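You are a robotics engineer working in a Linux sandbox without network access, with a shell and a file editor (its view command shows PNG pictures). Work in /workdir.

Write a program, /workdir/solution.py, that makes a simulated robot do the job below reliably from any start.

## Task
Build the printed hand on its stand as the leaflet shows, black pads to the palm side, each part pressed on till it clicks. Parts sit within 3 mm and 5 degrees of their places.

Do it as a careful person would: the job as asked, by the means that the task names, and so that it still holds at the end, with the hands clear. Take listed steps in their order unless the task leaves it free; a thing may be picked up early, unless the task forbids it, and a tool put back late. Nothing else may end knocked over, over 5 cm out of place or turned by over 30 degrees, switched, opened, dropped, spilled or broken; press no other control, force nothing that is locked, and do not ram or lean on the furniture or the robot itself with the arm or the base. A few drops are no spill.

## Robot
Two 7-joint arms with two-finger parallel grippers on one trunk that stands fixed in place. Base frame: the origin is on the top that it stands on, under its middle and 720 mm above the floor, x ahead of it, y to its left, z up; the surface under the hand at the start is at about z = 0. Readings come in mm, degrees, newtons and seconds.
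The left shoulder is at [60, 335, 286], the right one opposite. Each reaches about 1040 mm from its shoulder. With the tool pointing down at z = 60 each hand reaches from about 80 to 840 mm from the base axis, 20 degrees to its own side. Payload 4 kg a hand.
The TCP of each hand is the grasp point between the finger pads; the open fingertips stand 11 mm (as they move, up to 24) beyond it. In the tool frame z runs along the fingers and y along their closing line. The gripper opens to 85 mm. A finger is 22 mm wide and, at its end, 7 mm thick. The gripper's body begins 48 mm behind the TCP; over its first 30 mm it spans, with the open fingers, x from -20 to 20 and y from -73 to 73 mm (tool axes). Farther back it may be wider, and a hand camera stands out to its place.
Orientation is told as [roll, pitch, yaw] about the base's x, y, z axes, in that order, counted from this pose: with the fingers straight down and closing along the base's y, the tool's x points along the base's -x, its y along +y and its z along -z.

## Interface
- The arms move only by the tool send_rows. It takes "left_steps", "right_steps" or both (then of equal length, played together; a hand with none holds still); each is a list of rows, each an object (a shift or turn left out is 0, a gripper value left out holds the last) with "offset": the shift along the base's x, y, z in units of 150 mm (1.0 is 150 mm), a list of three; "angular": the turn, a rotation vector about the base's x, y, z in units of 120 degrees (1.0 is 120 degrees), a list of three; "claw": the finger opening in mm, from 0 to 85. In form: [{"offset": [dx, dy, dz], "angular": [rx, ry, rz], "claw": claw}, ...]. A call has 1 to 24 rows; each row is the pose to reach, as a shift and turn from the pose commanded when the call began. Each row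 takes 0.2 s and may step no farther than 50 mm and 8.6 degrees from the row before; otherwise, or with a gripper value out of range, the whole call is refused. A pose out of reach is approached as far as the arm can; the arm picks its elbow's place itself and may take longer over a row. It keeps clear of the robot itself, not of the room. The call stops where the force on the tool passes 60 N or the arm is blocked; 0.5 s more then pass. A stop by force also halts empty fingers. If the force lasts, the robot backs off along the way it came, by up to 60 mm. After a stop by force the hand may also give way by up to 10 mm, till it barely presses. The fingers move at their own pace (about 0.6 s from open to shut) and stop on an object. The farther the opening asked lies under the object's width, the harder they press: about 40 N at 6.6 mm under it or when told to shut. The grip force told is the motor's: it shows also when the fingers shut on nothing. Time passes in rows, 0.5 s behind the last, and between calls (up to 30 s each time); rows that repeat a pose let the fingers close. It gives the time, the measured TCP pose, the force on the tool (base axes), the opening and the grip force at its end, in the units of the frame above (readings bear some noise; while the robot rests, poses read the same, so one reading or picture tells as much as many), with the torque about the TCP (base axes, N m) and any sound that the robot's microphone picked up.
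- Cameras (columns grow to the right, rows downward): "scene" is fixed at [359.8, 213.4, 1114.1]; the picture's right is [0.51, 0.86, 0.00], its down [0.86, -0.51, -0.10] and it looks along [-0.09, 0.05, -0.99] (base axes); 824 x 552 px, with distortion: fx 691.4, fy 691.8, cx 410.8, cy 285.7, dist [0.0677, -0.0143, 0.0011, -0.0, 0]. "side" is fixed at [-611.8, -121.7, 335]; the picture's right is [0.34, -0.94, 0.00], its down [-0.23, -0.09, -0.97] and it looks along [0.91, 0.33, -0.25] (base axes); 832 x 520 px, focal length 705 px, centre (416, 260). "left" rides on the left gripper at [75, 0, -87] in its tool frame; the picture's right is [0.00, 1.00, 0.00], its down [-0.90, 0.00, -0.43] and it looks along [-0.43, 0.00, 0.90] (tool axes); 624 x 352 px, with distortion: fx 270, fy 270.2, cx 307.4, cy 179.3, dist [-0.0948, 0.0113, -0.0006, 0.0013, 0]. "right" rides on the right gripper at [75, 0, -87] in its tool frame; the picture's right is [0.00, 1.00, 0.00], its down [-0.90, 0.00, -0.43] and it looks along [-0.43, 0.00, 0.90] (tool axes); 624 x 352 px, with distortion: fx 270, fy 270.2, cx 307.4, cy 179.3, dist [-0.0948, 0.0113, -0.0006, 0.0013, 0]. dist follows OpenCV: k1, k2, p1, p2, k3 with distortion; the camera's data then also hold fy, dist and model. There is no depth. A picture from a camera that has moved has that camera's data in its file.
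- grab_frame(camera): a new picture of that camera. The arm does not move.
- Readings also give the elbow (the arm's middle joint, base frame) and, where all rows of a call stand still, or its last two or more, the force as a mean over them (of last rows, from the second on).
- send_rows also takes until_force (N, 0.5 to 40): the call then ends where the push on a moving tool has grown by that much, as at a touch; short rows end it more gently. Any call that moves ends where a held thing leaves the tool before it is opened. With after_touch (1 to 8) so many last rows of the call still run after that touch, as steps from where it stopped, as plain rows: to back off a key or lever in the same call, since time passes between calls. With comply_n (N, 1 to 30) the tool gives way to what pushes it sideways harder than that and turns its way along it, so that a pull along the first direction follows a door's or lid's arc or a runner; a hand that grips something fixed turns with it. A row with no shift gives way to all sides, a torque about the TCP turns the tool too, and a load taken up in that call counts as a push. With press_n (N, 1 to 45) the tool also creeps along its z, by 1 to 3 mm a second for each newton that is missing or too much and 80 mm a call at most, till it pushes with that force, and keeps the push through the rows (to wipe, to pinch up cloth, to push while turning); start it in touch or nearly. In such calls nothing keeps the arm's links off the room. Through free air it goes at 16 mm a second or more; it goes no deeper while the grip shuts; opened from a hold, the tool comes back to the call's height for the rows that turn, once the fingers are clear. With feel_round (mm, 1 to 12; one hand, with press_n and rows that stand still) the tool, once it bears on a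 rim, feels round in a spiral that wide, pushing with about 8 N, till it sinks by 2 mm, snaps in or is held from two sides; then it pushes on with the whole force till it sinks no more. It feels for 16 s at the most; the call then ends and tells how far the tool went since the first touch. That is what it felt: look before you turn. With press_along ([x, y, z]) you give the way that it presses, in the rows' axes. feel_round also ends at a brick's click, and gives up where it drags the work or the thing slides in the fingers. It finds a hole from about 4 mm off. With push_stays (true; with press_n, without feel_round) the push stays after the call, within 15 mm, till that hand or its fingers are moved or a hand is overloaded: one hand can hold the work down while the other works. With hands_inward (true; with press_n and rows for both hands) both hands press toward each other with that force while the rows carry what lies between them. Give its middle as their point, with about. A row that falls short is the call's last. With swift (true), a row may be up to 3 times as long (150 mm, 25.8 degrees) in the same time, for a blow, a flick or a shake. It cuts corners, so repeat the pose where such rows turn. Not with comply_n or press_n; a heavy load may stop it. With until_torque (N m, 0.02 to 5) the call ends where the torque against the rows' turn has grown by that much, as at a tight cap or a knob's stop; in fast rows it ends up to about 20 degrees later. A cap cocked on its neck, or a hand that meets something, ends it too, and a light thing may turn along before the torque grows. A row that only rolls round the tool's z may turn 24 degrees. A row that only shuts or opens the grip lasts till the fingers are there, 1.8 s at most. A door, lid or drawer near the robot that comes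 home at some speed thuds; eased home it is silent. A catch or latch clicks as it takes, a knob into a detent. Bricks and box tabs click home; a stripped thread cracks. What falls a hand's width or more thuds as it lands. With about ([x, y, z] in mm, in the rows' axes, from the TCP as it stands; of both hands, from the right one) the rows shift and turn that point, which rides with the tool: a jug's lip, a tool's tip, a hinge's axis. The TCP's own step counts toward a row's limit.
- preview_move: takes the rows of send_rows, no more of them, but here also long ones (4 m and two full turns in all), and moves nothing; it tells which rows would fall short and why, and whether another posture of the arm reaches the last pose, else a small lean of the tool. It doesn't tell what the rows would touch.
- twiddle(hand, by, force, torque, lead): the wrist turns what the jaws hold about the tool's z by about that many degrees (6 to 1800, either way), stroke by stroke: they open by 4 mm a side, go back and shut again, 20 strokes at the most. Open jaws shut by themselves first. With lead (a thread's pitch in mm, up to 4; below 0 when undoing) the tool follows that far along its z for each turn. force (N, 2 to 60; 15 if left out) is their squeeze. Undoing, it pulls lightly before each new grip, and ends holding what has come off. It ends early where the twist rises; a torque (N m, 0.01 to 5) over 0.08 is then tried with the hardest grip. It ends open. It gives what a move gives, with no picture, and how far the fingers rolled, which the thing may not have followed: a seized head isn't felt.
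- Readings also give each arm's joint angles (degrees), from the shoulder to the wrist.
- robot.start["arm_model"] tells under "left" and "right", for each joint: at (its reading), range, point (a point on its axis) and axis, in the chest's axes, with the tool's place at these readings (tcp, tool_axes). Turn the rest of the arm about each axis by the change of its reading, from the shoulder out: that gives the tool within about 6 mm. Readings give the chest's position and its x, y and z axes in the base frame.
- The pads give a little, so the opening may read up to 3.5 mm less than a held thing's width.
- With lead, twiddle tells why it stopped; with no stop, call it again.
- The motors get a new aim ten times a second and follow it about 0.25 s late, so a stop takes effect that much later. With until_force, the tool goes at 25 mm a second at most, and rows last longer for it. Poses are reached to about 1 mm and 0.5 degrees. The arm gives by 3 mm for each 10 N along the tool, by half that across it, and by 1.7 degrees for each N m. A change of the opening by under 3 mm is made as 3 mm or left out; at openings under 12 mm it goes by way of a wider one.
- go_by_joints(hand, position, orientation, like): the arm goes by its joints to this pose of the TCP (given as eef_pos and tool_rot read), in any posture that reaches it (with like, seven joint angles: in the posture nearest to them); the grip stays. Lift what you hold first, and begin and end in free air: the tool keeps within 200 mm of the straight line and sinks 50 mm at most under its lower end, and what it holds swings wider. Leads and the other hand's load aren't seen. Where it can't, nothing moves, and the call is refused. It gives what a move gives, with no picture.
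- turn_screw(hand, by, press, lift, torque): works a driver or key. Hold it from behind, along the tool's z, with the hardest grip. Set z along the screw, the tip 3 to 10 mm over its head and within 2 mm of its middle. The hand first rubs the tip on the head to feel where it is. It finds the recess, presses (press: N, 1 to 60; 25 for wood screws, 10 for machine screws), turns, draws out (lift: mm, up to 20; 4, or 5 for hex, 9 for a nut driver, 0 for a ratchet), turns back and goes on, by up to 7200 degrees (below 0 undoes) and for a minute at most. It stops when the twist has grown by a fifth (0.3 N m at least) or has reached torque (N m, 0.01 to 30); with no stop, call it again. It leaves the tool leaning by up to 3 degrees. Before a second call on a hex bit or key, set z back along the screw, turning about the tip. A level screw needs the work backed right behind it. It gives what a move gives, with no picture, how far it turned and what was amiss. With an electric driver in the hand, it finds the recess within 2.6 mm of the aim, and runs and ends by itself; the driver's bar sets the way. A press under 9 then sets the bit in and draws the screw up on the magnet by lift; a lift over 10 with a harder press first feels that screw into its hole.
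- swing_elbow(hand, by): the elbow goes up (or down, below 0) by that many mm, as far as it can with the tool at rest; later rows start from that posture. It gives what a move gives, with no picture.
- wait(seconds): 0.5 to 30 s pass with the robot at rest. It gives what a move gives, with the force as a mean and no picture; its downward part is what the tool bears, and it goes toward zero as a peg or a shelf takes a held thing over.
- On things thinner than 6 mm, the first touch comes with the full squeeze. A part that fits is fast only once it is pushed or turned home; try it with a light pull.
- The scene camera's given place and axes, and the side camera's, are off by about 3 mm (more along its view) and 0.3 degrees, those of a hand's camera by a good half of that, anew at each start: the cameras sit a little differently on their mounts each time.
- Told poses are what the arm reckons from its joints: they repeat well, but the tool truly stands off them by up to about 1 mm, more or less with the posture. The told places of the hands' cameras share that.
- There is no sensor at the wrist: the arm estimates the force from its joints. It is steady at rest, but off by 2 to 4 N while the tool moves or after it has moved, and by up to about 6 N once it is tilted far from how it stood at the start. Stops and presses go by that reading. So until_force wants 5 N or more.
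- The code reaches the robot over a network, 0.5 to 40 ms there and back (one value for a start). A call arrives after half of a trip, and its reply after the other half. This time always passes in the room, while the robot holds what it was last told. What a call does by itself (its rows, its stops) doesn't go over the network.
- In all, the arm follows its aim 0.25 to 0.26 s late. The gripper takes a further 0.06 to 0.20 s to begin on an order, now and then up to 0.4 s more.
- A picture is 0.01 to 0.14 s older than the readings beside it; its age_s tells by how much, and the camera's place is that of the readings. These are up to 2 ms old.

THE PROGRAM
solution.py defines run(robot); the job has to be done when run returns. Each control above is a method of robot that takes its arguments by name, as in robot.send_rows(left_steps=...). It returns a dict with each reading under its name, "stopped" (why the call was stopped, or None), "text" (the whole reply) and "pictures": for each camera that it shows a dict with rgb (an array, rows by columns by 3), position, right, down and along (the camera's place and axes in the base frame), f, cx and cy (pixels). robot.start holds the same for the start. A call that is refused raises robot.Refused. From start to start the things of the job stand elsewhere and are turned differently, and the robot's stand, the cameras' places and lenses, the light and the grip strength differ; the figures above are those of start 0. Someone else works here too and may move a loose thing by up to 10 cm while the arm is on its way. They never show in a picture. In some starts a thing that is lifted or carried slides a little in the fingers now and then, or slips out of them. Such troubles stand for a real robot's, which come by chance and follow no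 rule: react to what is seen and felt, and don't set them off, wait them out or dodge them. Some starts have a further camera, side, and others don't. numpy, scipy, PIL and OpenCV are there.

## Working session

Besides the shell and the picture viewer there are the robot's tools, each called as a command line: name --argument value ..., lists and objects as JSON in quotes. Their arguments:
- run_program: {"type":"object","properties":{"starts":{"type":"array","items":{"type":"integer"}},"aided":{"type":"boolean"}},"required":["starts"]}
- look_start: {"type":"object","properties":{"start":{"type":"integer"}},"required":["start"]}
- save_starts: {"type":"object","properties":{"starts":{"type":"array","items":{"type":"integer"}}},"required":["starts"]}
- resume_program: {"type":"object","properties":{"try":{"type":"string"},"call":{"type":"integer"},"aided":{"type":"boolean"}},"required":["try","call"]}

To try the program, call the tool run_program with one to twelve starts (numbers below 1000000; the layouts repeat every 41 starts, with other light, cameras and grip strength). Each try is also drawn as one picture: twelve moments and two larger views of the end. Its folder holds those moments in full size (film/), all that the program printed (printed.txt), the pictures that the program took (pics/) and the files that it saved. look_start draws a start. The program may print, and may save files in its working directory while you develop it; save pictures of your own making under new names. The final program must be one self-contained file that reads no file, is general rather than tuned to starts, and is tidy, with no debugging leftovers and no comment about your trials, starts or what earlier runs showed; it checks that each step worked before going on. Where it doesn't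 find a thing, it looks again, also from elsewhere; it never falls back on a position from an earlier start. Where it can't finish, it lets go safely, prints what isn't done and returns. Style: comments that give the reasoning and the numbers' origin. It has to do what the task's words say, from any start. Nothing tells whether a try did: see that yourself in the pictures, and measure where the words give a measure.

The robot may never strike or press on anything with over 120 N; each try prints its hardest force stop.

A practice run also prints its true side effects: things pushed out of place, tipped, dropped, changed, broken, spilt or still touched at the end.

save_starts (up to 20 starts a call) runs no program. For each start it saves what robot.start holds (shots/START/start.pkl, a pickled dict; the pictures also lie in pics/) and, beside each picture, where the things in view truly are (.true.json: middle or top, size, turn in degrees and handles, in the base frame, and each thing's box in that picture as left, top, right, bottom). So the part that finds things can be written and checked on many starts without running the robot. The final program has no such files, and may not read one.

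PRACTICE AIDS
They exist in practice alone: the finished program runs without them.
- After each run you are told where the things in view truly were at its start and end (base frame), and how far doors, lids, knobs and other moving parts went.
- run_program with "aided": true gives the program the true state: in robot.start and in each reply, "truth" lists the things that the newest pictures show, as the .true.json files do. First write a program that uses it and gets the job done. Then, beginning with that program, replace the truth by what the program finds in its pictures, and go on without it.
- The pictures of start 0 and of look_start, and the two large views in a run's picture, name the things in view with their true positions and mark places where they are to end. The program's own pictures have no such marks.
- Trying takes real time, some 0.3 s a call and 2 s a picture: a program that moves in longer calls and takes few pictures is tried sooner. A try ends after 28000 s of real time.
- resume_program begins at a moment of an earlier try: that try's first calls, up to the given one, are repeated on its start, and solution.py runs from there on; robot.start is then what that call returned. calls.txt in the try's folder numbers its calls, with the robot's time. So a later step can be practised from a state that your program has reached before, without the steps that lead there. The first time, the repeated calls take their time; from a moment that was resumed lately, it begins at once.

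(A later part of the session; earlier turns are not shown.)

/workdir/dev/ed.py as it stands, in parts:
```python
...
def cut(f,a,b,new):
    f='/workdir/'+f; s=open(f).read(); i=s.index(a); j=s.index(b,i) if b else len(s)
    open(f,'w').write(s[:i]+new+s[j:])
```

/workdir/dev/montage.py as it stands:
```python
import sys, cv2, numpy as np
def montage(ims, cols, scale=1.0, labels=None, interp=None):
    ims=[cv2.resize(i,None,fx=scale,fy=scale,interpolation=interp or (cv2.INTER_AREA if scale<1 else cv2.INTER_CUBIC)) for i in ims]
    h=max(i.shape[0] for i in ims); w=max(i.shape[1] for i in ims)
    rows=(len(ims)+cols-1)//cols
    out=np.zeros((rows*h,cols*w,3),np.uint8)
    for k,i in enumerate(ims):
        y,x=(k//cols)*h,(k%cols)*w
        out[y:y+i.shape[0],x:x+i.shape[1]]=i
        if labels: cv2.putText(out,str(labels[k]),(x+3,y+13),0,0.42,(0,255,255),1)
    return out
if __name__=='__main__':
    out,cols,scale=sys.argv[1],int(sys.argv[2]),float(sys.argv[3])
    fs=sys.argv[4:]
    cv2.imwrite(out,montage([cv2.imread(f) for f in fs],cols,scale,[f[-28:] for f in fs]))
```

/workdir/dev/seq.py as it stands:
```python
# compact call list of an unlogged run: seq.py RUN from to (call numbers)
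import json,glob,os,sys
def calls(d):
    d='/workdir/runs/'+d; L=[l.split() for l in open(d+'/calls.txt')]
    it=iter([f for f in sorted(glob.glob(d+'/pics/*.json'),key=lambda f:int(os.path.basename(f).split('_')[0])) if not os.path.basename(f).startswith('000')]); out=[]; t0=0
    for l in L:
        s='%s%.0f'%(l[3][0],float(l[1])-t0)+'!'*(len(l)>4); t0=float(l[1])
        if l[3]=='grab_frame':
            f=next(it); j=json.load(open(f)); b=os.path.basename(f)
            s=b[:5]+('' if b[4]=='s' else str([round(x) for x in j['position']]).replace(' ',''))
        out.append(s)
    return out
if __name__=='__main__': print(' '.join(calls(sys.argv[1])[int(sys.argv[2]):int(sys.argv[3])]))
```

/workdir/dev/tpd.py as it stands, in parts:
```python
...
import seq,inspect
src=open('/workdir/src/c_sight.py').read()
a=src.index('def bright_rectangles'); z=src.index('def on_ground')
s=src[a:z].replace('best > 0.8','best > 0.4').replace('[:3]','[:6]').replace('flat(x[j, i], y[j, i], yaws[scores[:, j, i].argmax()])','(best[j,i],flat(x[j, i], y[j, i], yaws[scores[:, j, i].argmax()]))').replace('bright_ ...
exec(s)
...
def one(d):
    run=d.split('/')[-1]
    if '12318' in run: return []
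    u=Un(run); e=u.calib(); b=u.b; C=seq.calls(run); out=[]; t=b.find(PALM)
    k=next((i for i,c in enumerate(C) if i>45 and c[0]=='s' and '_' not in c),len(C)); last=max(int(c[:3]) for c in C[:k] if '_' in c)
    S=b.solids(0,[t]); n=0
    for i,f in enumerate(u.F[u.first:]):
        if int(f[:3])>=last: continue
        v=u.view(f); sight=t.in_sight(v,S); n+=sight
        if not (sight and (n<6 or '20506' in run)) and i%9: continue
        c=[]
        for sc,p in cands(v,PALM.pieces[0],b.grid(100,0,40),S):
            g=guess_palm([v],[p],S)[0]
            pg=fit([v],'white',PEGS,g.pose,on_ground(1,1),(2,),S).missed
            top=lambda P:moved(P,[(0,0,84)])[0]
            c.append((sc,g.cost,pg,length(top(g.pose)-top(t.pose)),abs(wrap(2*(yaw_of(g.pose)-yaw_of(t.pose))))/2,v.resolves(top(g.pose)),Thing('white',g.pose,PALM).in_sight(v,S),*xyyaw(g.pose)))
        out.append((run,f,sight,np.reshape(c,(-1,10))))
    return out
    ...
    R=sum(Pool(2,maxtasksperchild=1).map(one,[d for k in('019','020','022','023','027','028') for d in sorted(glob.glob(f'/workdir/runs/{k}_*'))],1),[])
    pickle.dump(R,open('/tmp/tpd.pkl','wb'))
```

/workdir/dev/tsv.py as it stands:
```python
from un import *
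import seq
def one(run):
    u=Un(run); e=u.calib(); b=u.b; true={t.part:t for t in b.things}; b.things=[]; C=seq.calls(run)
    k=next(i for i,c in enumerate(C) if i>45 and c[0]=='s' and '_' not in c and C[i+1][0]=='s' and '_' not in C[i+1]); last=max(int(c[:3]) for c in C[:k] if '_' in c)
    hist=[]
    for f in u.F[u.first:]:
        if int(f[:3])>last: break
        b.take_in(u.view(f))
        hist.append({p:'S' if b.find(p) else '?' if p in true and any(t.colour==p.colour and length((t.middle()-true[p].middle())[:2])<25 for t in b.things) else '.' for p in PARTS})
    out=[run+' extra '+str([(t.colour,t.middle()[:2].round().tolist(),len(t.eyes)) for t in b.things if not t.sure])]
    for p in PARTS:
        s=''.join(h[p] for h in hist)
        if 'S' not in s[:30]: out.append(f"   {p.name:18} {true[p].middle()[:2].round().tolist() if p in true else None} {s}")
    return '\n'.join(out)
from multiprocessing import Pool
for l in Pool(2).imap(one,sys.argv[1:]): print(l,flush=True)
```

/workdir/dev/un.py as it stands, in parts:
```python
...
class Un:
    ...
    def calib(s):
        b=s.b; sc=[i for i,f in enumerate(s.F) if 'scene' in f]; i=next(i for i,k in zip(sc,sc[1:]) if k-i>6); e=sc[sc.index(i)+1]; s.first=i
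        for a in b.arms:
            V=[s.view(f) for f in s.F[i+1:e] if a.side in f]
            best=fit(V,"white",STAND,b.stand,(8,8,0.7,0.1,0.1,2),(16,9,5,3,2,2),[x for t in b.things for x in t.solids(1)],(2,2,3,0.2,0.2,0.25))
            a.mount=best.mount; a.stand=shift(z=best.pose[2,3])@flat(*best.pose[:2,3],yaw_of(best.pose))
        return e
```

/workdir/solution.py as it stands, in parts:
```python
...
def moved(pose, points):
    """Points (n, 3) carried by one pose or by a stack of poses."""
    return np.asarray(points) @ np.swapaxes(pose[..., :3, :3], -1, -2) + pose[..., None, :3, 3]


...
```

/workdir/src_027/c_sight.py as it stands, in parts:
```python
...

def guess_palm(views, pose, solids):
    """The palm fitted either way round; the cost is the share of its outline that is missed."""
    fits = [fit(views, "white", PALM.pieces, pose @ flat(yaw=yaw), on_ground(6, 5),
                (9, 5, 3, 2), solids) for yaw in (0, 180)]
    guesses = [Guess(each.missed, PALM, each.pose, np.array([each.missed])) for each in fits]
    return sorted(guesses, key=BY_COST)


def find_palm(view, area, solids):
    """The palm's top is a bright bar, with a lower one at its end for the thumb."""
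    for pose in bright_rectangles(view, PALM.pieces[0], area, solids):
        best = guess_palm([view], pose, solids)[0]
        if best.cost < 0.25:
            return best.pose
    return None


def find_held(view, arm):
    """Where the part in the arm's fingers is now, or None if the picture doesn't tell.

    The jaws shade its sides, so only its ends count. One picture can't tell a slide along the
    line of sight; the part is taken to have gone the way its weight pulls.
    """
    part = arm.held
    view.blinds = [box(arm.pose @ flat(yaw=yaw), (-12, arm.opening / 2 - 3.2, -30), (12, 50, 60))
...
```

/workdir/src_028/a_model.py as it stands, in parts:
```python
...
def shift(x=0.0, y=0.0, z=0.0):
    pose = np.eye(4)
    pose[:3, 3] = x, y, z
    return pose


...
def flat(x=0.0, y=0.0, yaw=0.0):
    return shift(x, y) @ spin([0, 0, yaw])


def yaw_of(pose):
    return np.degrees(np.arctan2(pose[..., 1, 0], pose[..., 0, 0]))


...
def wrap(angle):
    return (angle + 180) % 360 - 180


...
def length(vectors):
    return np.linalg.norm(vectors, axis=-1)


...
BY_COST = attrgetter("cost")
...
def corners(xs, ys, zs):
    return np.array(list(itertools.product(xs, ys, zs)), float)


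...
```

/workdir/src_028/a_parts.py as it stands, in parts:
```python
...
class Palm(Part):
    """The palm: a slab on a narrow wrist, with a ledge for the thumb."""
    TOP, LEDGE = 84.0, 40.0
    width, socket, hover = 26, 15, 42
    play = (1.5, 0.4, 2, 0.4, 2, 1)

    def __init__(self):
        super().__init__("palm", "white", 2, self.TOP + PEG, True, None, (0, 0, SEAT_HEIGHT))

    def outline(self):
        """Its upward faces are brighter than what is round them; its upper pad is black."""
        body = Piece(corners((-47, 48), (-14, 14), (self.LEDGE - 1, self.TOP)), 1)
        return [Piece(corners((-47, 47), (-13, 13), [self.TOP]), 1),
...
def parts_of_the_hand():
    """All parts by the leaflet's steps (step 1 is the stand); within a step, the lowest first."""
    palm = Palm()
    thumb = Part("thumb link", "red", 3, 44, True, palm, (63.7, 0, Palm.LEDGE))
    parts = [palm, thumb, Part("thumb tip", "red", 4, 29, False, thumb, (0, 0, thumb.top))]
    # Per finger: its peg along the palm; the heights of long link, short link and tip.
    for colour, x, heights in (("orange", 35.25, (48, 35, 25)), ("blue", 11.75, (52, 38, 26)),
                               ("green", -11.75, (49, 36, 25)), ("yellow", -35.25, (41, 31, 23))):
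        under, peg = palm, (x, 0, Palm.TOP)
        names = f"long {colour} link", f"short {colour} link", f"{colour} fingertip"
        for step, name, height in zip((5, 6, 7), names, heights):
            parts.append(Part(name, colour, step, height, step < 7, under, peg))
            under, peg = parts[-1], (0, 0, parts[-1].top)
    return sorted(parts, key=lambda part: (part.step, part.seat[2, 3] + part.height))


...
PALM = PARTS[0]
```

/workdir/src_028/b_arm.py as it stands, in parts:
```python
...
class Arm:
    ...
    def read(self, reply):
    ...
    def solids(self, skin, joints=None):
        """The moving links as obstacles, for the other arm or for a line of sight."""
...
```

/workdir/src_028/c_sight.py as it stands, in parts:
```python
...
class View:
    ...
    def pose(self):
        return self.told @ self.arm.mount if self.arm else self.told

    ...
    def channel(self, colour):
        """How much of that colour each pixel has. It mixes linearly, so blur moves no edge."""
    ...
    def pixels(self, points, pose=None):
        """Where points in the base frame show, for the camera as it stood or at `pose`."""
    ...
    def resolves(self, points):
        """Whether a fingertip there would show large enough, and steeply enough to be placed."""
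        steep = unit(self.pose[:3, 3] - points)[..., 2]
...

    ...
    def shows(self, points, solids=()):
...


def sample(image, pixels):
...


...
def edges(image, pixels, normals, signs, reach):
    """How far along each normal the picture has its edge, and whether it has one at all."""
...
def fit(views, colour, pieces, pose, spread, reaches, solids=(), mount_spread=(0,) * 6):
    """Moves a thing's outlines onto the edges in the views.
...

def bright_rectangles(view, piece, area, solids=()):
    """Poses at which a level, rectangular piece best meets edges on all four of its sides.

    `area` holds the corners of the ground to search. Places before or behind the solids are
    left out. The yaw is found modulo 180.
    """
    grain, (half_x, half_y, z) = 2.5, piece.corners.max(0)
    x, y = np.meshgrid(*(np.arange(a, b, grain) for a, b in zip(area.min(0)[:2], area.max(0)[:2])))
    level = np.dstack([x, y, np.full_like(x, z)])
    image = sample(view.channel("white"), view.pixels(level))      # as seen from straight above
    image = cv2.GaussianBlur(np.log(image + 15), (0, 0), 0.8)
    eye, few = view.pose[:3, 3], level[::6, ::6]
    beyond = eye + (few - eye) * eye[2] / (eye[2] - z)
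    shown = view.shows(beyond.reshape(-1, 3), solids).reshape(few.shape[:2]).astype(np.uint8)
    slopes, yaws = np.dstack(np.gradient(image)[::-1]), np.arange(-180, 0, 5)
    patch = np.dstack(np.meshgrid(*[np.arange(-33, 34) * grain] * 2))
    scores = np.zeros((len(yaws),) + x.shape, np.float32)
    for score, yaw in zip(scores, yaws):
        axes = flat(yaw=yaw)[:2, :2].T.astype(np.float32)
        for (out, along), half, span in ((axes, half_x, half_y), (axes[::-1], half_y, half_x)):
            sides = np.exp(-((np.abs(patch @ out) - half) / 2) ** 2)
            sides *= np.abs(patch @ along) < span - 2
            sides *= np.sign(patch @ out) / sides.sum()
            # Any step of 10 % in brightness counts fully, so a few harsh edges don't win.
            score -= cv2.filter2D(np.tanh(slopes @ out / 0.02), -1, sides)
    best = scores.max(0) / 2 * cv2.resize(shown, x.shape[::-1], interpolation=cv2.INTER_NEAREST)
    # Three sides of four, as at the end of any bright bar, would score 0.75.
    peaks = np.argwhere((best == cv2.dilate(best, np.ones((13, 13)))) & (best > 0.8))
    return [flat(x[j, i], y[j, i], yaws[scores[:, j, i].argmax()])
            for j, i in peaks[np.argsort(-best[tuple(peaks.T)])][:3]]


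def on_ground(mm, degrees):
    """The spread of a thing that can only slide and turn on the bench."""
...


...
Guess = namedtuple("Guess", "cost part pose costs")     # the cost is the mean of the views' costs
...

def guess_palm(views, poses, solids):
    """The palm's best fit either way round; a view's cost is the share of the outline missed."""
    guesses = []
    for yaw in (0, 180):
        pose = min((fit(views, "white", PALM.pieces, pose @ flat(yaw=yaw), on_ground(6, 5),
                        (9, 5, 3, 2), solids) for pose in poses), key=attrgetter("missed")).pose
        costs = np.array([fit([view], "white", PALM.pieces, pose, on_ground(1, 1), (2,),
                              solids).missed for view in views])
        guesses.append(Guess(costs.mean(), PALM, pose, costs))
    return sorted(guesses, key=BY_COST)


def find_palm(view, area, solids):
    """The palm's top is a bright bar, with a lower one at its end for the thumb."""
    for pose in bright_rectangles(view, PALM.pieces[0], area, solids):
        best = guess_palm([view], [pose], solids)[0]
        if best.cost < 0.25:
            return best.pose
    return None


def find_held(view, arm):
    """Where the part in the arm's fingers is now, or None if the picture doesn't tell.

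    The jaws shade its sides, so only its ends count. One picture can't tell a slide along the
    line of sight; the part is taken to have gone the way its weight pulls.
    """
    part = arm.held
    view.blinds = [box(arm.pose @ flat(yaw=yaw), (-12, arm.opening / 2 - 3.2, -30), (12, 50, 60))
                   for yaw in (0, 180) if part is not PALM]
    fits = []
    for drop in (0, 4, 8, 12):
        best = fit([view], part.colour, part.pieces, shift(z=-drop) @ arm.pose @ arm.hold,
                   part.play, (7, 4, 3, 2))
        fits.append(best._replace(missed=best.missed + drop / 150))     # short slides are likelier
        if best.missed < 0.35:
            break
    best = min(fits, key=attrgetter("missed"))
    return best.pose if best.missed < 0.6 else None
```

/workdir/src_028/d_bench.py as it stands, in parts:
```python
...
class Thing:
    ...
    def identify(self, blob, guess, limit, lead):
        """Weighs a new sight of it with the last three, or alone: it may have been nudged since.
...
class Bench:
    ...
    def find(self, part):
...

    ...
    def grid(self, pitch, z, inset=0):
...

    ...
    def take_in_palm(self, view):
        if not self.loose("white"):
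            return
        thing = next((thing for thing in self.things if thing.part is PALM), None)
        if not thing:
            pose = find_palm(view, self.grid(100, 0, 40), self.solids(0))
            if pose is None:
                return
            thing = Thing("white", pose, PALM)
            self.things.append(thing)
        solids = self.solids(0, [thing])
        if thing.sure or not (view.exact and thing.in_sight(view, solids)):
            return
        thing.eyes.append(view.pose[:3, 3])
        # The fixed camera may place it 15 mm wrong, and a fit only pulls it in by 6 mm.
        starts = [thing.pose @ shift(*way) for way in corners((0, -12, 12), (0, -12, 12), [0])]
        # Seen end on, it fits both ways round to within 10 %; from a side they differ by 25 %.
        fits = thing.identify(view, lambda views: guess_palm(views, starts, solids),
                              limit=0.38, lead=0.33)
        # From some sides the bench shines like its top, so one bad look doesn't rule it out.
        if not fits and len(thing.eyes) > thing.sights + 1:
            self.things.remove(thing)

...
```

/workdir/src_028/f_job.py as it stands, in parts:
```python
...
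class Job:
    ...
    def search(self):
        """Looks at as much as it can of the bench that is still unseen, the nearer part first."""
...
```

View /workdir/v/m.png

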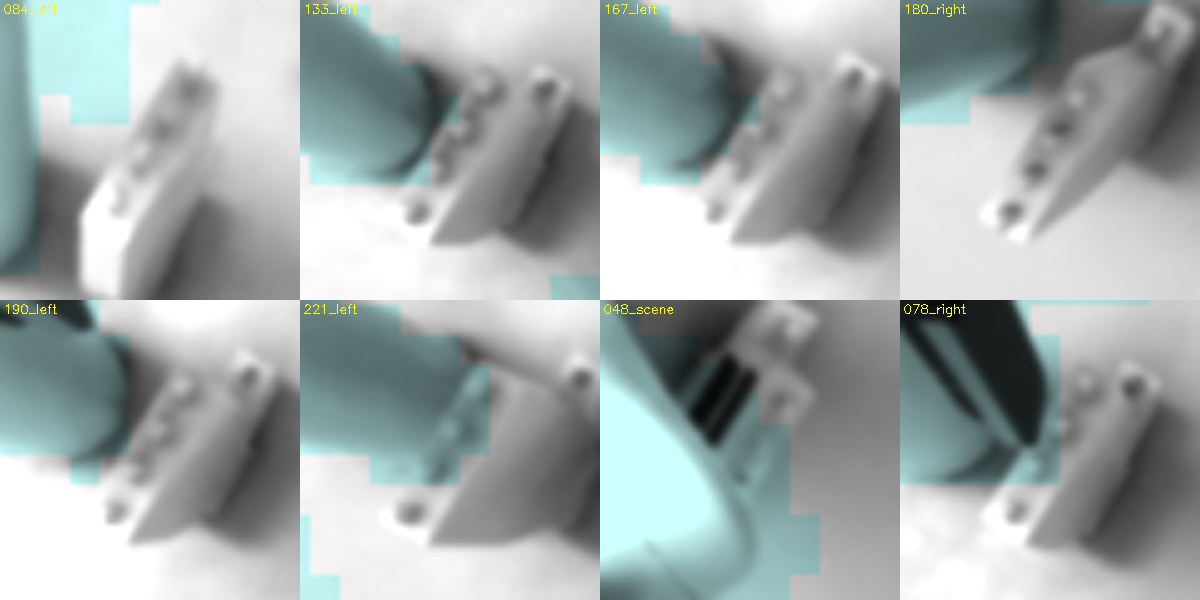

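```bash
cd /workdir/dev && export OMP_NUM_THREADS=1 OPENBLAS_NUM_THREADS=1 && cat > tpe.py <<'E'
from un import *
R=pickle.load(open('/tmp/tpd.pkl','rb'))
def one(run):
    u=Un(run); e=u.calib(); b=u.b; t=b.find(PALM); S=b.solids(0,[t]); out=[]; area=b.grid(100,0,40)
    for r in R:
        if r[0]!=run or not r[2]: continue
        view=u.view(r[1]); z=84
        x, y = np.meshgrid(*(np.arange(a, b, 2.5) for a, b in zip(area.min(0)[:2], area.max(0)[:2])))
        level = np.dstack([x, y, np.full_like(x, z)])
        image = sample(view.channel("white"), view.pixels(level))
        eye, few = view.pose[:3, 3], level[::6, ::6]
        beyond = eye + (few - eye) * eye[2] / (eye[2] - z)
        shown = view.shows(beyond.reshape(-1, 3), S).reshape(few.shape[:2]).astype(np.uint8)
        shown2 = view.shows(few.reshape(-1, 3), S).reshape(few.shape[:2]).astype(np.uint8)
        g=guess_palm([view],[t.pose@shift(*w) for w in corners((0,-12,12),(0,-12,12),[0])] if 'scene' in r[1] else [t.pose],S)[0]
        out.append((run,r[1],image.astype(np.float16),shown,shown2,(g.pose[:2,3]-area.min(0)[:2])/2.5,yaw_of(t.pose),g.cost,(eye[:2]-area.min(0)[:2])/2.5,eye[2]))
    return out
from multiprocessing import Pool
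pickle.dump(sum(Pool(2,maxtasksperchild=1).map(one,sorted({r[0] for r in R}),1),[]),open('/tmp/tpe.pkl','wb'))
E
time python tpe.py; cat > tpe2.py <<'E'
from sol import *
cv2.setNumThreads(1)
D=pickle.load(open('/tmp/tpe.pkl','rb'))
grain,half_x,half_y=2.5,47,13; yaws=np.arange(-180,0,5)
patch = np.dstack(np.meshgrid(*[np.arange(-22, 23) * grain] * 2))
def rect(slopes,k):
    scores = np.zeros((len(yaws),) + slopes.shape[:2], np.float32)
    for score, yaw in zip(scores, yaws):
        axes = flat(yaw=yaw)[:2, :2].T.astype(np.float32)
        for (out, along), half, span in ((axes, half_x, half_y), (axes[::-1], half_y, half_x)):
            sides = np.exp(-((np.abs(patch @ out) - half) / 2) ** 2)
            sides *= np.abs(patch @ along) < span - 2
            sides *= np.sign(patch @ out) / sides.sum()
            score -= cv2.filter2D(np.tanh(slopes @ out / k), -1, sides)
    return scores/2
def pegs(dots):
    return np.array([np.min([np.roll(dots,-np.round(x/grain*flat(yaw=yaw)[1::-1,0]).astype(int),(0,1)) for x in(-35.25,-11.75,11.75,35.25)],0) for yaw in yaws])
def one(d):
    run,f,im,sh,sh2,at,yaw,cost,eye,ez=d; L=np.log(im.astype(np.float32)+15); G=lambda s:cv2.GaussianBlur(L,(0,0),s); gr=lambda I:np.dstack(np.gradient(I)[::-1])
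    a=rect(gr(G(.8)),.02); b=rect(gr(G(.8)-G(2.5)),.008)
    pg=pegs(np.tanh(cv2.dilate(G(2.2)-G(1.1),np.ones((3,3)))/.02))
    def rank(sc,sh,n=13):
        best=sc.max(0)*cv2.resize(sh,im.shape[::-1],interpolation=cv2.INTER_NEAREST)
        P=np.argwhere((best==cv2.dilate(best,np.ones((n,n))))&(best>.2)); P=P[np.argsort(-best[tuple(P.T)])][:30]
        for k,(j,i) in enumerate(P):
            if length(np.array([i,j])-at)*grain<7 and abs(wrap(2*(yaws[sc[:,j,i].argmax()]-yaw)))<16: return k,best[j,i]
        return 99,0
    return dict(a=rank(a,sh),a5=rank(a,sh,5),b=rank(b,sh),b5=rank(b,sh,5),ap=rank(a+.3*pg,sh),bp=rank(b+.3*pg,sh),bp2=rank(b+.3*pg,sh2),b2=rank(b,sh2),b25=rank(b,sh2,5))
from multiprocessing import Pool
O=Pool(2).map(one,D)
for k in O[0]:
    r=np.array([o[k] for o in O]); print(k,[(r[:,0]<n).sum() for n in(1,3,6,12,30)],np.percentile(r[r[:,0]<30,1],[1,5,25,50]),[(int(o[k][0]),round(float(o[k][1]),2)) for o,d in zip(O,D) if '20506' in d[0]])
print(len(D),(np.array([d[7] for d in D])<.25).sum())
E
time python tpe2.py
```

```text
a [np.int64(196), np.int64(209), np.int64(212), np.int64(214), np.int64(217)] [0.61 0.73 0.9  0.96] [(99, 0.0), (99, 0.0), (99, 0.0), (99, 0.0), (99, 0.0), (99, 0.0), (99, 0.0)]
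a5 [np.int64(196), np.int64(218), np.int64(227), np.int64(233), np.int64(239)] [0.61 0.66 0.87 0.96] [(99, 0.0), (99, 0.0), (99, 0.0), (99, 0.0), (99, 0.0), (99, 0.0), (99, 0.0)]
b [np.int64(184), np.int64(209), np.int64(218), np.int64(224), np.int64(229)] [0.59 0.63 0.79 0.9 ] [(99, 0.0), (99, 0.0), (99, 0.0), (7, 0.62), (99, 0.0), (99, 0.0), (99, 0.0)]
b5 [np.int64(184), np.int64(211), np.int64(221), np.int64(229), np.int64(239)] [0.58 0.62 0.77 0.89] [(99, 0.0), (99, 0.0), (99, 0.0), (9, 0.62), (99, 0.0), (10, 0.59), (99, 0.0)]
ap [np.int64(231), np.int64(239), np.int64(240), np.int64(242), np.int64(242)] [0.77 0.9  1.13 1.23] [(99, 0.0), (99, 0.0), (99, 0.0), (99, 0.0), (99, 0.0), (99, 0.0), (99, 0.0)]
bp [np.int64(188), np.int64(220), np.int64(228), np.int64(243), np.int64(248)] [0.76 0.85 1.03 1.15] [(99, 0.0), (99, 0.0), (2, 0.89), (0, 0.92), (99, 0.0), (0, 0.88), (99, 0.0)]
bp2 [np.int64(182), np.int64(216), np.int64(226), np.int64(237), np.int64(250)] [0.76 0.85 1.03 1.15] [(99, 0.0), (99, 0.0), (5, 0.89), (0, 0.92), (99, 0.0), (0, 0.88), (0, 1.02)]
b2 [np.int64(176), np.int64(204), np.int64(215), np.int64(223), np.int64(231)] [0.59 0.63 0.78 0.9 ] [(99, 0.0), (99, 0.0), (99, 0.0), (10, 0.62), (99, 0.0), (99, 0.0), (0, 0.72)]
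b25 [np.int64(176), np.int64(205), np.int64(216), np.int64(225), np.int64(237)] [0.59 0.64 0.77 0.9 ] [(99, 0.0), (99, 0.0), (99, 0.0), (12, 0.62), (99, 0.0), (16, 0.59), (0, 0.72)]
286 238
real	1m21.880s
user	2m21.363s
sys	0m9.924s

real	6m2.792s
user	10m43.781s
sys	0m23.282s
```

```bash
cd /workdir/dev && export OMP_NUM_THREADS=1 OPENBLAS_NUM_THREADS=1 && python - <<'E'
s=open('tpe2.py').read()
s=s.replace("def pegs(dots):\n    return np.array([np.min(","def pegs(dots,op=np.min):\n    return np.array([op(")
s=s.replace("    a=rect(gr(G(.8)),.02); b=rect(gr(G(.8)-G(2.5)),.008)\n    pg=pegs(np.tanh(cv2.dilate(G(2.2)-G(1.1),np.ones((3,3)))/.02))\n","""    a=rect(gr(G(.8)),.02)
    (yy,xy),(_,xx)=map(np.gradient,np.gradient(G(.8))); lo=(xx+yy-np.hypot(xx-yy,2*xy))/2
    lo=cv2.dilate(lo,np.ones((3,3)))
    p1=pegs(np.tanh(lo/.01)); p2=pegs(np.tanh(lo/.01),np.mean); p3=pegs(np.tanh(lo/.02))
""")
a=s.index("    return dict(a="); z=s.index("from multi")
s=s[:a]+"    return dict(p1=rank(a+.5*p1,sh),p11=rank(a+p1,sh),p2=rank(a+p2,sh),p3=rank(a+p3,sh),q1=rank(a+.5*p1,sh2),q11=rank(a+p1,sh2),q2=rank(a+p2,sh2),q3=rank(a+p3,sh2))\n"+s[z:]
s=s.replace("[(r[:,0]<n).sum() for","[int((r[:,0]<n).sum()) for")
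s+="\npickle.dump(O,open('/tmp/O.pkl','wb'))\n"
open('tpe3.py','w').write(s)
E
time python tpe3.py
```

```text
p1 [247, 257, 257, 258, 258] [0.75 0.96 1.28 1.42] [(99, 0.0), (99, 0.0), (99, 0.0), (99, 0.0), (99, 0.0), (99, 0.0), (0, 0.71)]
p11 [251, 257, 258, 258, 258] [1.2  1.4  1.76 1.91] [(99, 0.0), (0, 1.11), (99, 0.0), (99, 0.0), (99, 0.0), (99, 0.0), (0, 1.19)]
p2 [247, 255, 257, 257, 257] [1.25 1.52 1.79 1.93] [(99, 0.0), (99, 0.0), (99, 0.0), (99, 0.0), (99, 0.0), (99, 0.0), (0, 1.21)]
p3 [255, 261, 262, 262, 262] [0.98 1.27 1.64 1.85] [(0, 1.05), (0, 0.99), (99, 0.0), (0, 1.14), (99, 0.0), (99, 0.0), (0, 1.1)]
q1 [246, 257, 257, 257, 258] [0.79 0.99 1.28 1.43] [(99, 0.0), (99, 0.0), (99, 0.0), (99, 0.0), (99, 0.0), (99, 0.0), (0, 1.05)]
q11 [248, 253, 255, 258, 258] [1.2  1.42 1.77 1.91] [(99, 0.0), (0, 1.11), (99, 0.0), (99, 0.0), (99, 0.0), (99, 0.0), (0, 1.55)]
q2 [246, 255, 257, 257, 257] [1.27 1.53 1.8  1.93] [(99, 0.0), (99, 0.0), (99, 0.0), (99, 0.0), (99, 0.0), (99, 0.0), (0, 1.55)]
q3 [252, 257, 260, 262, 262] [0.98 1.3  1.65 1.85] [(0, 1.05), (0, 0.99), (99, 0.0), (0, 1.14), (99, 0.0), (99, 0.0), (0, 1.48)]
286 238
real	3m32.131s
user	6m4.020s
sys	0m28.769s
```

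```bash
cd /workdir && export OMP_NUM_THREADS=1 OPENBLAS_NUM_THREADS=1 && cat dev/ed.py && python - <<'E'
import sys; sys.path.insert(0,'dev')
def sub(p,a,b):
    s=open(p).read(); assert s.count(a)==1,(a,s.count(a)); open(p,'w').write(s.replace(a,b))
p='src/c_sight.py'
sub(p,'''def bright_rectangles(view, piece, area, solids=()):
    """Poses at which a level, rectangular piece best meets edges on all four of its sides.

    `area` holds the corners of the ground to search. Places before or behind the solids are
    left out. The yaw is found modulo 180.
    """''','''def bright_rectangles(view, piece, area, solids=(), pegs=()):
    """Poses at which a level, rectangular piece best meets edges on all four of its sides.

    `area` holds the corners of the ground to search. Places before or behind the solids are
    left out. The yaw is found modulo 180. In a shadow the edges fade, but a row of `pegs` along
    the piece still shows as dark dots; it counts as much as the edges.
    """''')
sub(p,'''    patch = np.dstack(np.meshgrid(*[np.arange(-33, 34) * grain] * 2))
''','''    # The lesser of the two curvatures: a dot has both, an edge or a line only one.
    (yy, xy), (_, xx) = map(np.gradient, np.gradient(image))
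    dots = np.tanh(cv2.dilate(xx + yy - np.hypot(xx - yy, 2 * xy), np.ones((3, 3))) / 0.04)
    patch = np.dstack(np.meshgrid(*[np.arange(-33, 34) * grain] * 2))
''')
sub(p,'''            score -= cv2.filter2D(np.tanh(slopes @ out / 0.02), -1, sides)
    best = scores.max(0) / 2 * cv2''','''            score -= cv2.filter2D(np.tanh(slopes @ out / 0.02), -1, sides) / 2
        if pegs:
            steps = np.round(np.outer(pegs, axes[0, ::-1]) / grain).astype(int)
            score += np.min([np.roll(dots, -step, (0, 1)) for step in steps], 0)
    best = scores.max(0) * cv2''')
sub(p,'''    """The palm's top is a bright bar, with a lower one at its end for the thumb."""
    for pose in bright_rectangles(view, PALM.pieces[0], area, solids):''','''    """The palm's top is a bright bar with four pegs; a lower one at its end is for the thumb."""
    for pose in bright_rectangles(view, PALM.pieces[0], area, solids, Palm.PEGS):''')
p='src/a_parts.py'
sub(p,'''    TOP, LEDGE = 84.0, 40.0
''','''    TOP, LEDGE = 84.0, 40.0
    PEGS = 35.25, 11.75, -11.75, -35.25     # along its top, one for each finger
''')
sub(p,'''    # Per finger: its peg along the palm; the heights of long link, short link and tip.
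    for colour, x, heights in (("orange", 35.25, (48, 35, 25)), ("blue", 11.75, (52, 38, 26)),
                               ("green", -11.75, (49, 36, 25)), ("yellow", -35.25, (41, 31, 23))):
''','''    # Per finger, the heights of long link, short link and tip.
    fingers = {"orange": (48, 35, 25), "blue": (52, 38, 26), "green": (49, 36, 25),
               "yellow": (41, 31, 23)}
    for (colour, heights), x in zip(fingers.items(), Palm.PEGS):
''')
s=open('dev/tpd.py').read()
s=s.replace(".replace('best > 0.8','best > 0.4').replace('[:3]','[:6]')","").replace("b.grid(100,0,40),S):","b.grid(100,0,40),S,Palm.PEGS):").replace("and i%9:","and i%4 and '20506' not in run:")
s=s.replace("pg=fit([v],'white',PEGS,g.pose,on_ground(1,1),(2,),S).missed","pg=guess_palm([v],[p@shift(y=y) for y in(0,-8,8)],S)[0].cost")
open('dev/tpd.py','w').write(s)
E
cd dev; cp /tmp/tpd.pkl /tmp/tpd0.pkl; timeout 570 python tpd.py; echo done $?
```

```text
def sub(f,*pairs):
    f='/workdir/'+f; s=open(f).read()
    for a,b in zip(pairs[::2],pairs[1::2]):
        assert a in s,(f,a); s=s.replace(a,b)
    open(f,'w').write(s)
def cut(f,a,b,new):
    f='/workdir/'+f; s=open(f).read(); i=s.index(a); j=s.index(b,i) if b else len(s)
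    open(f,'w').write(s[:i]+new+s[j:])
done 0
```

```bash
cd /workdir/dev && cat > tpd2.py <<'E'
import pickle,numpy as np
np.set_printoptions(suppress=True,precision=2,linewidth=190)
R=pickle.load(open('/tmp/tpd.pkl','rb')); print(len(R),sum(r[2] for r in R))
def ev(name,ok,key=lambda c:-c[0],show=False):
    tp=fp=h=ex=0
    for run,f,sight,C in R:
        C=sorted([c for c in C if ok(c)],key=key)
        if C:
            good=C[0][3]<20 and C[0][4]<12; tp+=good and sight; ex+=good and not sight; fp+=not good; h+=good and '20506' in run
            if show and not good: print('  ',run,f,C[0])
    print(name,'tp',tp,'+',ex,'fp',fp,'hard',h)
ev('any true',lambda c:c[3]<20 and c[4]<12)
for th in(.8,1,1.2,1.4):
    for co in(.25,.32,.38,.6): ev(f'{th} {co}',lambda c:c[0]>th and c[1]<co,show=(th,co)==(.8,.38))
for r in R:
    if '20506' in r[0] and (r[2] or (r[3][:,3]<20).any()): print(r[1],r[3][r[3][:,3]<20][:,:4])
print([(run,sum(r[2] for r in R if r[0]==run),n) for run in sorted({r[0] for r in R}) if (n:=sum(((r[3][:,3]<20)&(r[3][:,1]<.32)).any() for r in R if r[0]==run))<3])
E
python tpd2.py
```

```text
713 295
any true tp 274 + 15 fp 0 hard 10
0.8 0.25 tp 238 + 10 fp 0 hard 2
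0.8 0.32 tp 258 + 11 fp 0 hard 3
   023_start12305 064_right [   0.87    0.36    0.35  359.42   24.07    0.      1.    304.73 -100.41  -89.93]
   027_start16426 040_right [   0.8     0.37    0.37  322.71   80.09    1.      0.     63.17  229.75 -135.09]
   028_start20506 225_left [  0.8    0.35   0.28  92.63   8.64   1.     0.   108.43 458.54 -49.36]
0.8 0.38 tp 261 + 13 fp 3 hard 5
0.8 0.6 tp 271 + 14 fp 43 hard 9
1 0.25 tp 236 + 10 fp 0 hard 2
1 0.32 tp 256 + 11 fp 0 hard 3
1 0.38 tp 259 + 13 fp 0 hard 5
1 0.6 tp 269 + 13 fp 15 hard 8
1.2 0.25 tp 229 + 9 fp 0 hard 0
1.2 0.32 tp 248 + 9 fp 0 hard 0
1.2 0.38 tp 251 + 10 fp 0 hard 1
1.2 0.6 tp 260 + 10 fp 3 hard 3
1.4 0.25 tp 223 + 9 fp 0 hard 0
1.4 0.32 tp 241 + 9 fp 0 hard 0
1.4 0.38 tp 243 + 10 fp 0 hard 1
1.4 0.6 tp 249 + 10 fp 1 hard 1
075_right [[1.14 0.32 0.32 2.1 ]]
078_right [[1.14 0.38 0.26 1.07]]
084_left [[1.05 0.52 0.52 3.5 ]]
116_left [[0.99 0.58 0.55 3.94]]
124_left [[1.47 0.35 0.34 2.41]]
133_left [[1.34 0.51 0.51 2.5 ]]
167_left [[1.14 0.16 0.16 0.6 ]]
180_right [[0.97 0.71 0.36 7.41]]
190_left [[1.39 0.44 0.31 1.97]]
221_left [[1.1  0.17 0.17 0.53]]
[('019_start75', np.int64(4), np.int64(2)), ('020_start4108', np.int64(4), np.int64(2)), ('020_start4128', np.int64(3), np.int64(1)), ('020_start4137', np.int64(5), np.int64(1)), ('028_start20534', np.int64(5), np.int64(2))]
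```

```bash
cd /workdir && export OMP_NUM_THREADS=1 OPENBLAS_NUM_THREADS=1 && python - <<'E'
import sys; sys.path.insert(0,'dev')
from ed import *
sub('src/c_sight.py','''    # Three sides of four, as at the end of any bright bar, would score 0.75.
    peaks = np.argwhere((best == cv2.dilate(best, np.ones((13, 13)))) & (best > 0.8))
''','''    # Three sides of four, as at the end of any bright bar, score 0.75; grain makes dots of 0.15.
    least = 0.95 if pegs else 0.8
    peaks = np.argwhere((best == cv2.dilate(best, np.ones((13, 13)))) & (best > least))
''')
cut('src/c_sight.py','def guess_palm','def find_held','''def guess_palm(views, pose, solids):
    """The palm's best fit either way round; a view's cost is the share of the outline missed."""
    # The fixed camera may place it 15 mm wrong, and a fit only pulls it in by 6 mm.
    starts = [pose @ shift(*way) for way in corners((0, -10, 10), (0, -10, 10), [0])]
    guesses = []
    for yaw in (0, 180):
        best = min((fit(views, "white", PALM.pieces, start @ flat(yaw=yaw), on_ground(6, 5),
                        (9, 5, 3, 2), solids) for start in starts), key=attrgetter("missed"))
        costs = np.array([fit([view], "white", PALM.pieces, best.pose, on_ground(1, 1), (2,),
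                              solids).missed for view in views])
        guesses.append(Guess(costs.mean(), PALM, best.pose, costs))
    return sorted(guesses, key=BY_COST)


def find_palm(view, area, solids):
    """The palm's top is a bright bar with four pegs; a lower one at its end is for the thumb."""
    for pose in bright_rectangles(view, PALM.pieces[0], area, solids, Palm.PEGS):
        best = guess_palm([view], pose, solids)[0]
        if best.cost < Palm.FAINT:
            return best.pose
    return None


''')
sub('src/a_parts.py','''    PEGS = 35.25, 11.75, -11.75, -35.25     # along its top, one for each finger
''','''    PEGS = 35.25, 11.75, -11.75, -35.25     # along its top, one for each finger
    FAINT = 0.38        # so much of its outline may be lost against the pale bench
''')
cut('src/d_bench.py','        # The fixed camera may place it 15','        # From some sides','''        # Seen end on, it fits both ways round to within 10 %; from a side they differ by 25 %.
        fits = thing.identify(view, lambda views: guess_palm(views, thing.pose, solids),
                              limit=Palm.FAINT, lead=0.33)
''')
sub('dev/tpd.py','g=guess_palm([v],[p],S)[0]','g=guess_palm([v],p,S)[0]','pg=guess_palm([v],[p@shift(y=y) for y in(0,-8,8)],S)[0].cost','pg=0')
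E
cd dev; timeout 570 python tpd.py; echo done $?; python tpd2.py
```

```text
done 124
713 295
any true tp 274 + 15 fp 0 hard 10
0.8 0.25 tp 238 + 10 fp 0 hard 2
0.8 0.32 tp 258 + 11 fp 0 hard 3
   023_start12305 064_right [   0.87    0.36    0.35  359.42   24.07    0.      1.    304.73 -100.41  -89.93]
   027_start16426 040_right [   0.8     0.37    0.37  322.71   80.09    1.      0.     63.17  229.75 -135.09]
   028_start20506 225_left [  0.8    0.35   0.28  92.63   8.64   1.     0.   108.43 458.54 -49.36]
0.8 0.38 tp 261 + 13 fp 3 hard 5
0.8 0.6 tp 271 + 14 fp 43 hard 9
1 0.25 tp 236 + 10 fp 0 hard 2
1 0.32 tp 256 + 11 fp 0 hard 3
1 0.38 tp 259 + 13 fp 0 hard 5
1 0.6 tp 269 + 13 fp 15 hard 8
1.2 0.25 tp 229 + 9 fp 0 hard 0
1.2 0.32 tp 248 + 9 fp 0 hard 0
1.2 0.38 tp 251 + 10 fp 0 hard 1
1.2 0.6 tp 260 + 10 fp 3 hard 3
1.4 0.25 tp 223 + 9 fp 0 hard 0
1.4 0.32 tp 241 + 9 fp 0 hard 0
1.4 0.38 tp 243 + 10 fp 0 hard 1
1.4 0.6 tp 249 + 10 fp 1 hard 1
075_right [[1.14 0.32 0.32 2.1 ]]
078_right [[1.14 0.38 0.26 1.07]]
084_left [[1.05 0.52 0.52 3.5 ]]
116_left [[0.99 0.58 0.55 3.94]]
124_left [[1.47 0.35 0.34 2.41]]
133_left [[1.34 0.51 0.51 2.5 ]]
167_left [[1.14 0.16 0.16 0.6 ]]
180_right [[0.97 0.71 0.36 7.41]]
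190_left [[1.39 0.44 0.31 1.97]]
221_left [[1.1  0.17 0.17 0.53]]
[('019_start75', np.int64(4), np.int64(2)), ('020_start4108', np.int64(4), np.int64(2)), ('020_start4128', np.int64(3), np.int64(1)), ('020_start4137', np.int64(5), np.int64(1)), ('028_start20534', np.int64(5), np.int64(2))]
```

```bash
cd /workdir/dev && export OMP_NUM_THREADS=1 OPENBLAS_NUM_THREADS=1 && time python tpd.py; python tpd2.py | grep -v '^1\.[24]'
```

```text
Still running in the background as job /tmp/bash_jobs.1000/70573833dfc8 (pid 3913).
```

```bash
cat /tmp/bash_jobs.1000/70573833dfc8/stdout /tmp/bash_jobs.1000/70573833dfc8/stderr
```

```text
713 295
any true tp 275 + 15 fp 0 hard 10
0.8 0.25 tp 242 + 11 fp 0 hard 2
0.8 0.32 tp 260 + 14 fp 1 hard 4
   020_start4137 061_right [  1.35   0.32   0.   135.22  13.97   0.     0.   208.13 276.85  84.03]
   027_start16400 062_left [   0.95    0.38    0.     44.73    2.13    0.      0.    489.57  500.12 -159.13]
0.8 0.38 tp 262 + 15 fp 2 hard 5
0.8 0.6 tp 273 + 15 fp 42 hard 9
1 0.25 tp 241 + 11 fp 0 hard 2
1 0.32 tp 259 + 14 fp 1 hard 4
1 0.38 tp 261 + 15 fp 1 hard 5
1 0.6 tp 271 + 15 fp 34 hard 8
075_right [[1.14 0.32 0.   2.1 ]]
078_right [[1.14 0.26 0.   0.07]]
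084_left [[1.05 0.52 0.   3.5 ]]
116_left [[ 0.99  0.49  0.   16.15]]
124_left [[1.47 0.34 0.   2.42]]
133_left [[ 1.34  0.39  0.   15.47]]
167_left [[1.14 0.16 0.   0.6 ]]
180_right [[0.97 0.45 0.   0.92]]
190_left [[1.39 0.44 0.   1.97]]
221_left [[1.1  0.17 0.   0.53]]
[('019_start75', np.int64(4), np.int64(2)), ('020_start4108', np.int64(4), np.int64(2)), ('020_start4128', np.int64(3), np.int64(1)), ('020_start4137', np.int64(5), np.int64(1)), ('028_start20534', np.int64(5), np.int64(2))]

real	12m11.558s
user	22m36.409s
sys	0m18.835s
```

```bash
cd /workdir && export OMP_NUM_THREADS=1 OPENBLAS_NUM_THREADS=1 && python - <<'E'
import sys; sys.path.insert(0,'dev')
from ed import *
sub('src/c_sight.py','''        if best.cost < Palm.FAINT:
''','''        if best.cost < Palm.FAINT and view.resolves(moved(best.pose, [PALM.middle])[0]):
''')
E
python dev/build.py && awk 'length>100' solution.py | wc -l && cd dev && python tsv.py 028_start20534 027_start16423
```

```text
1906 lines
0
028_start20534 extra []
027_start16423 extra []
```

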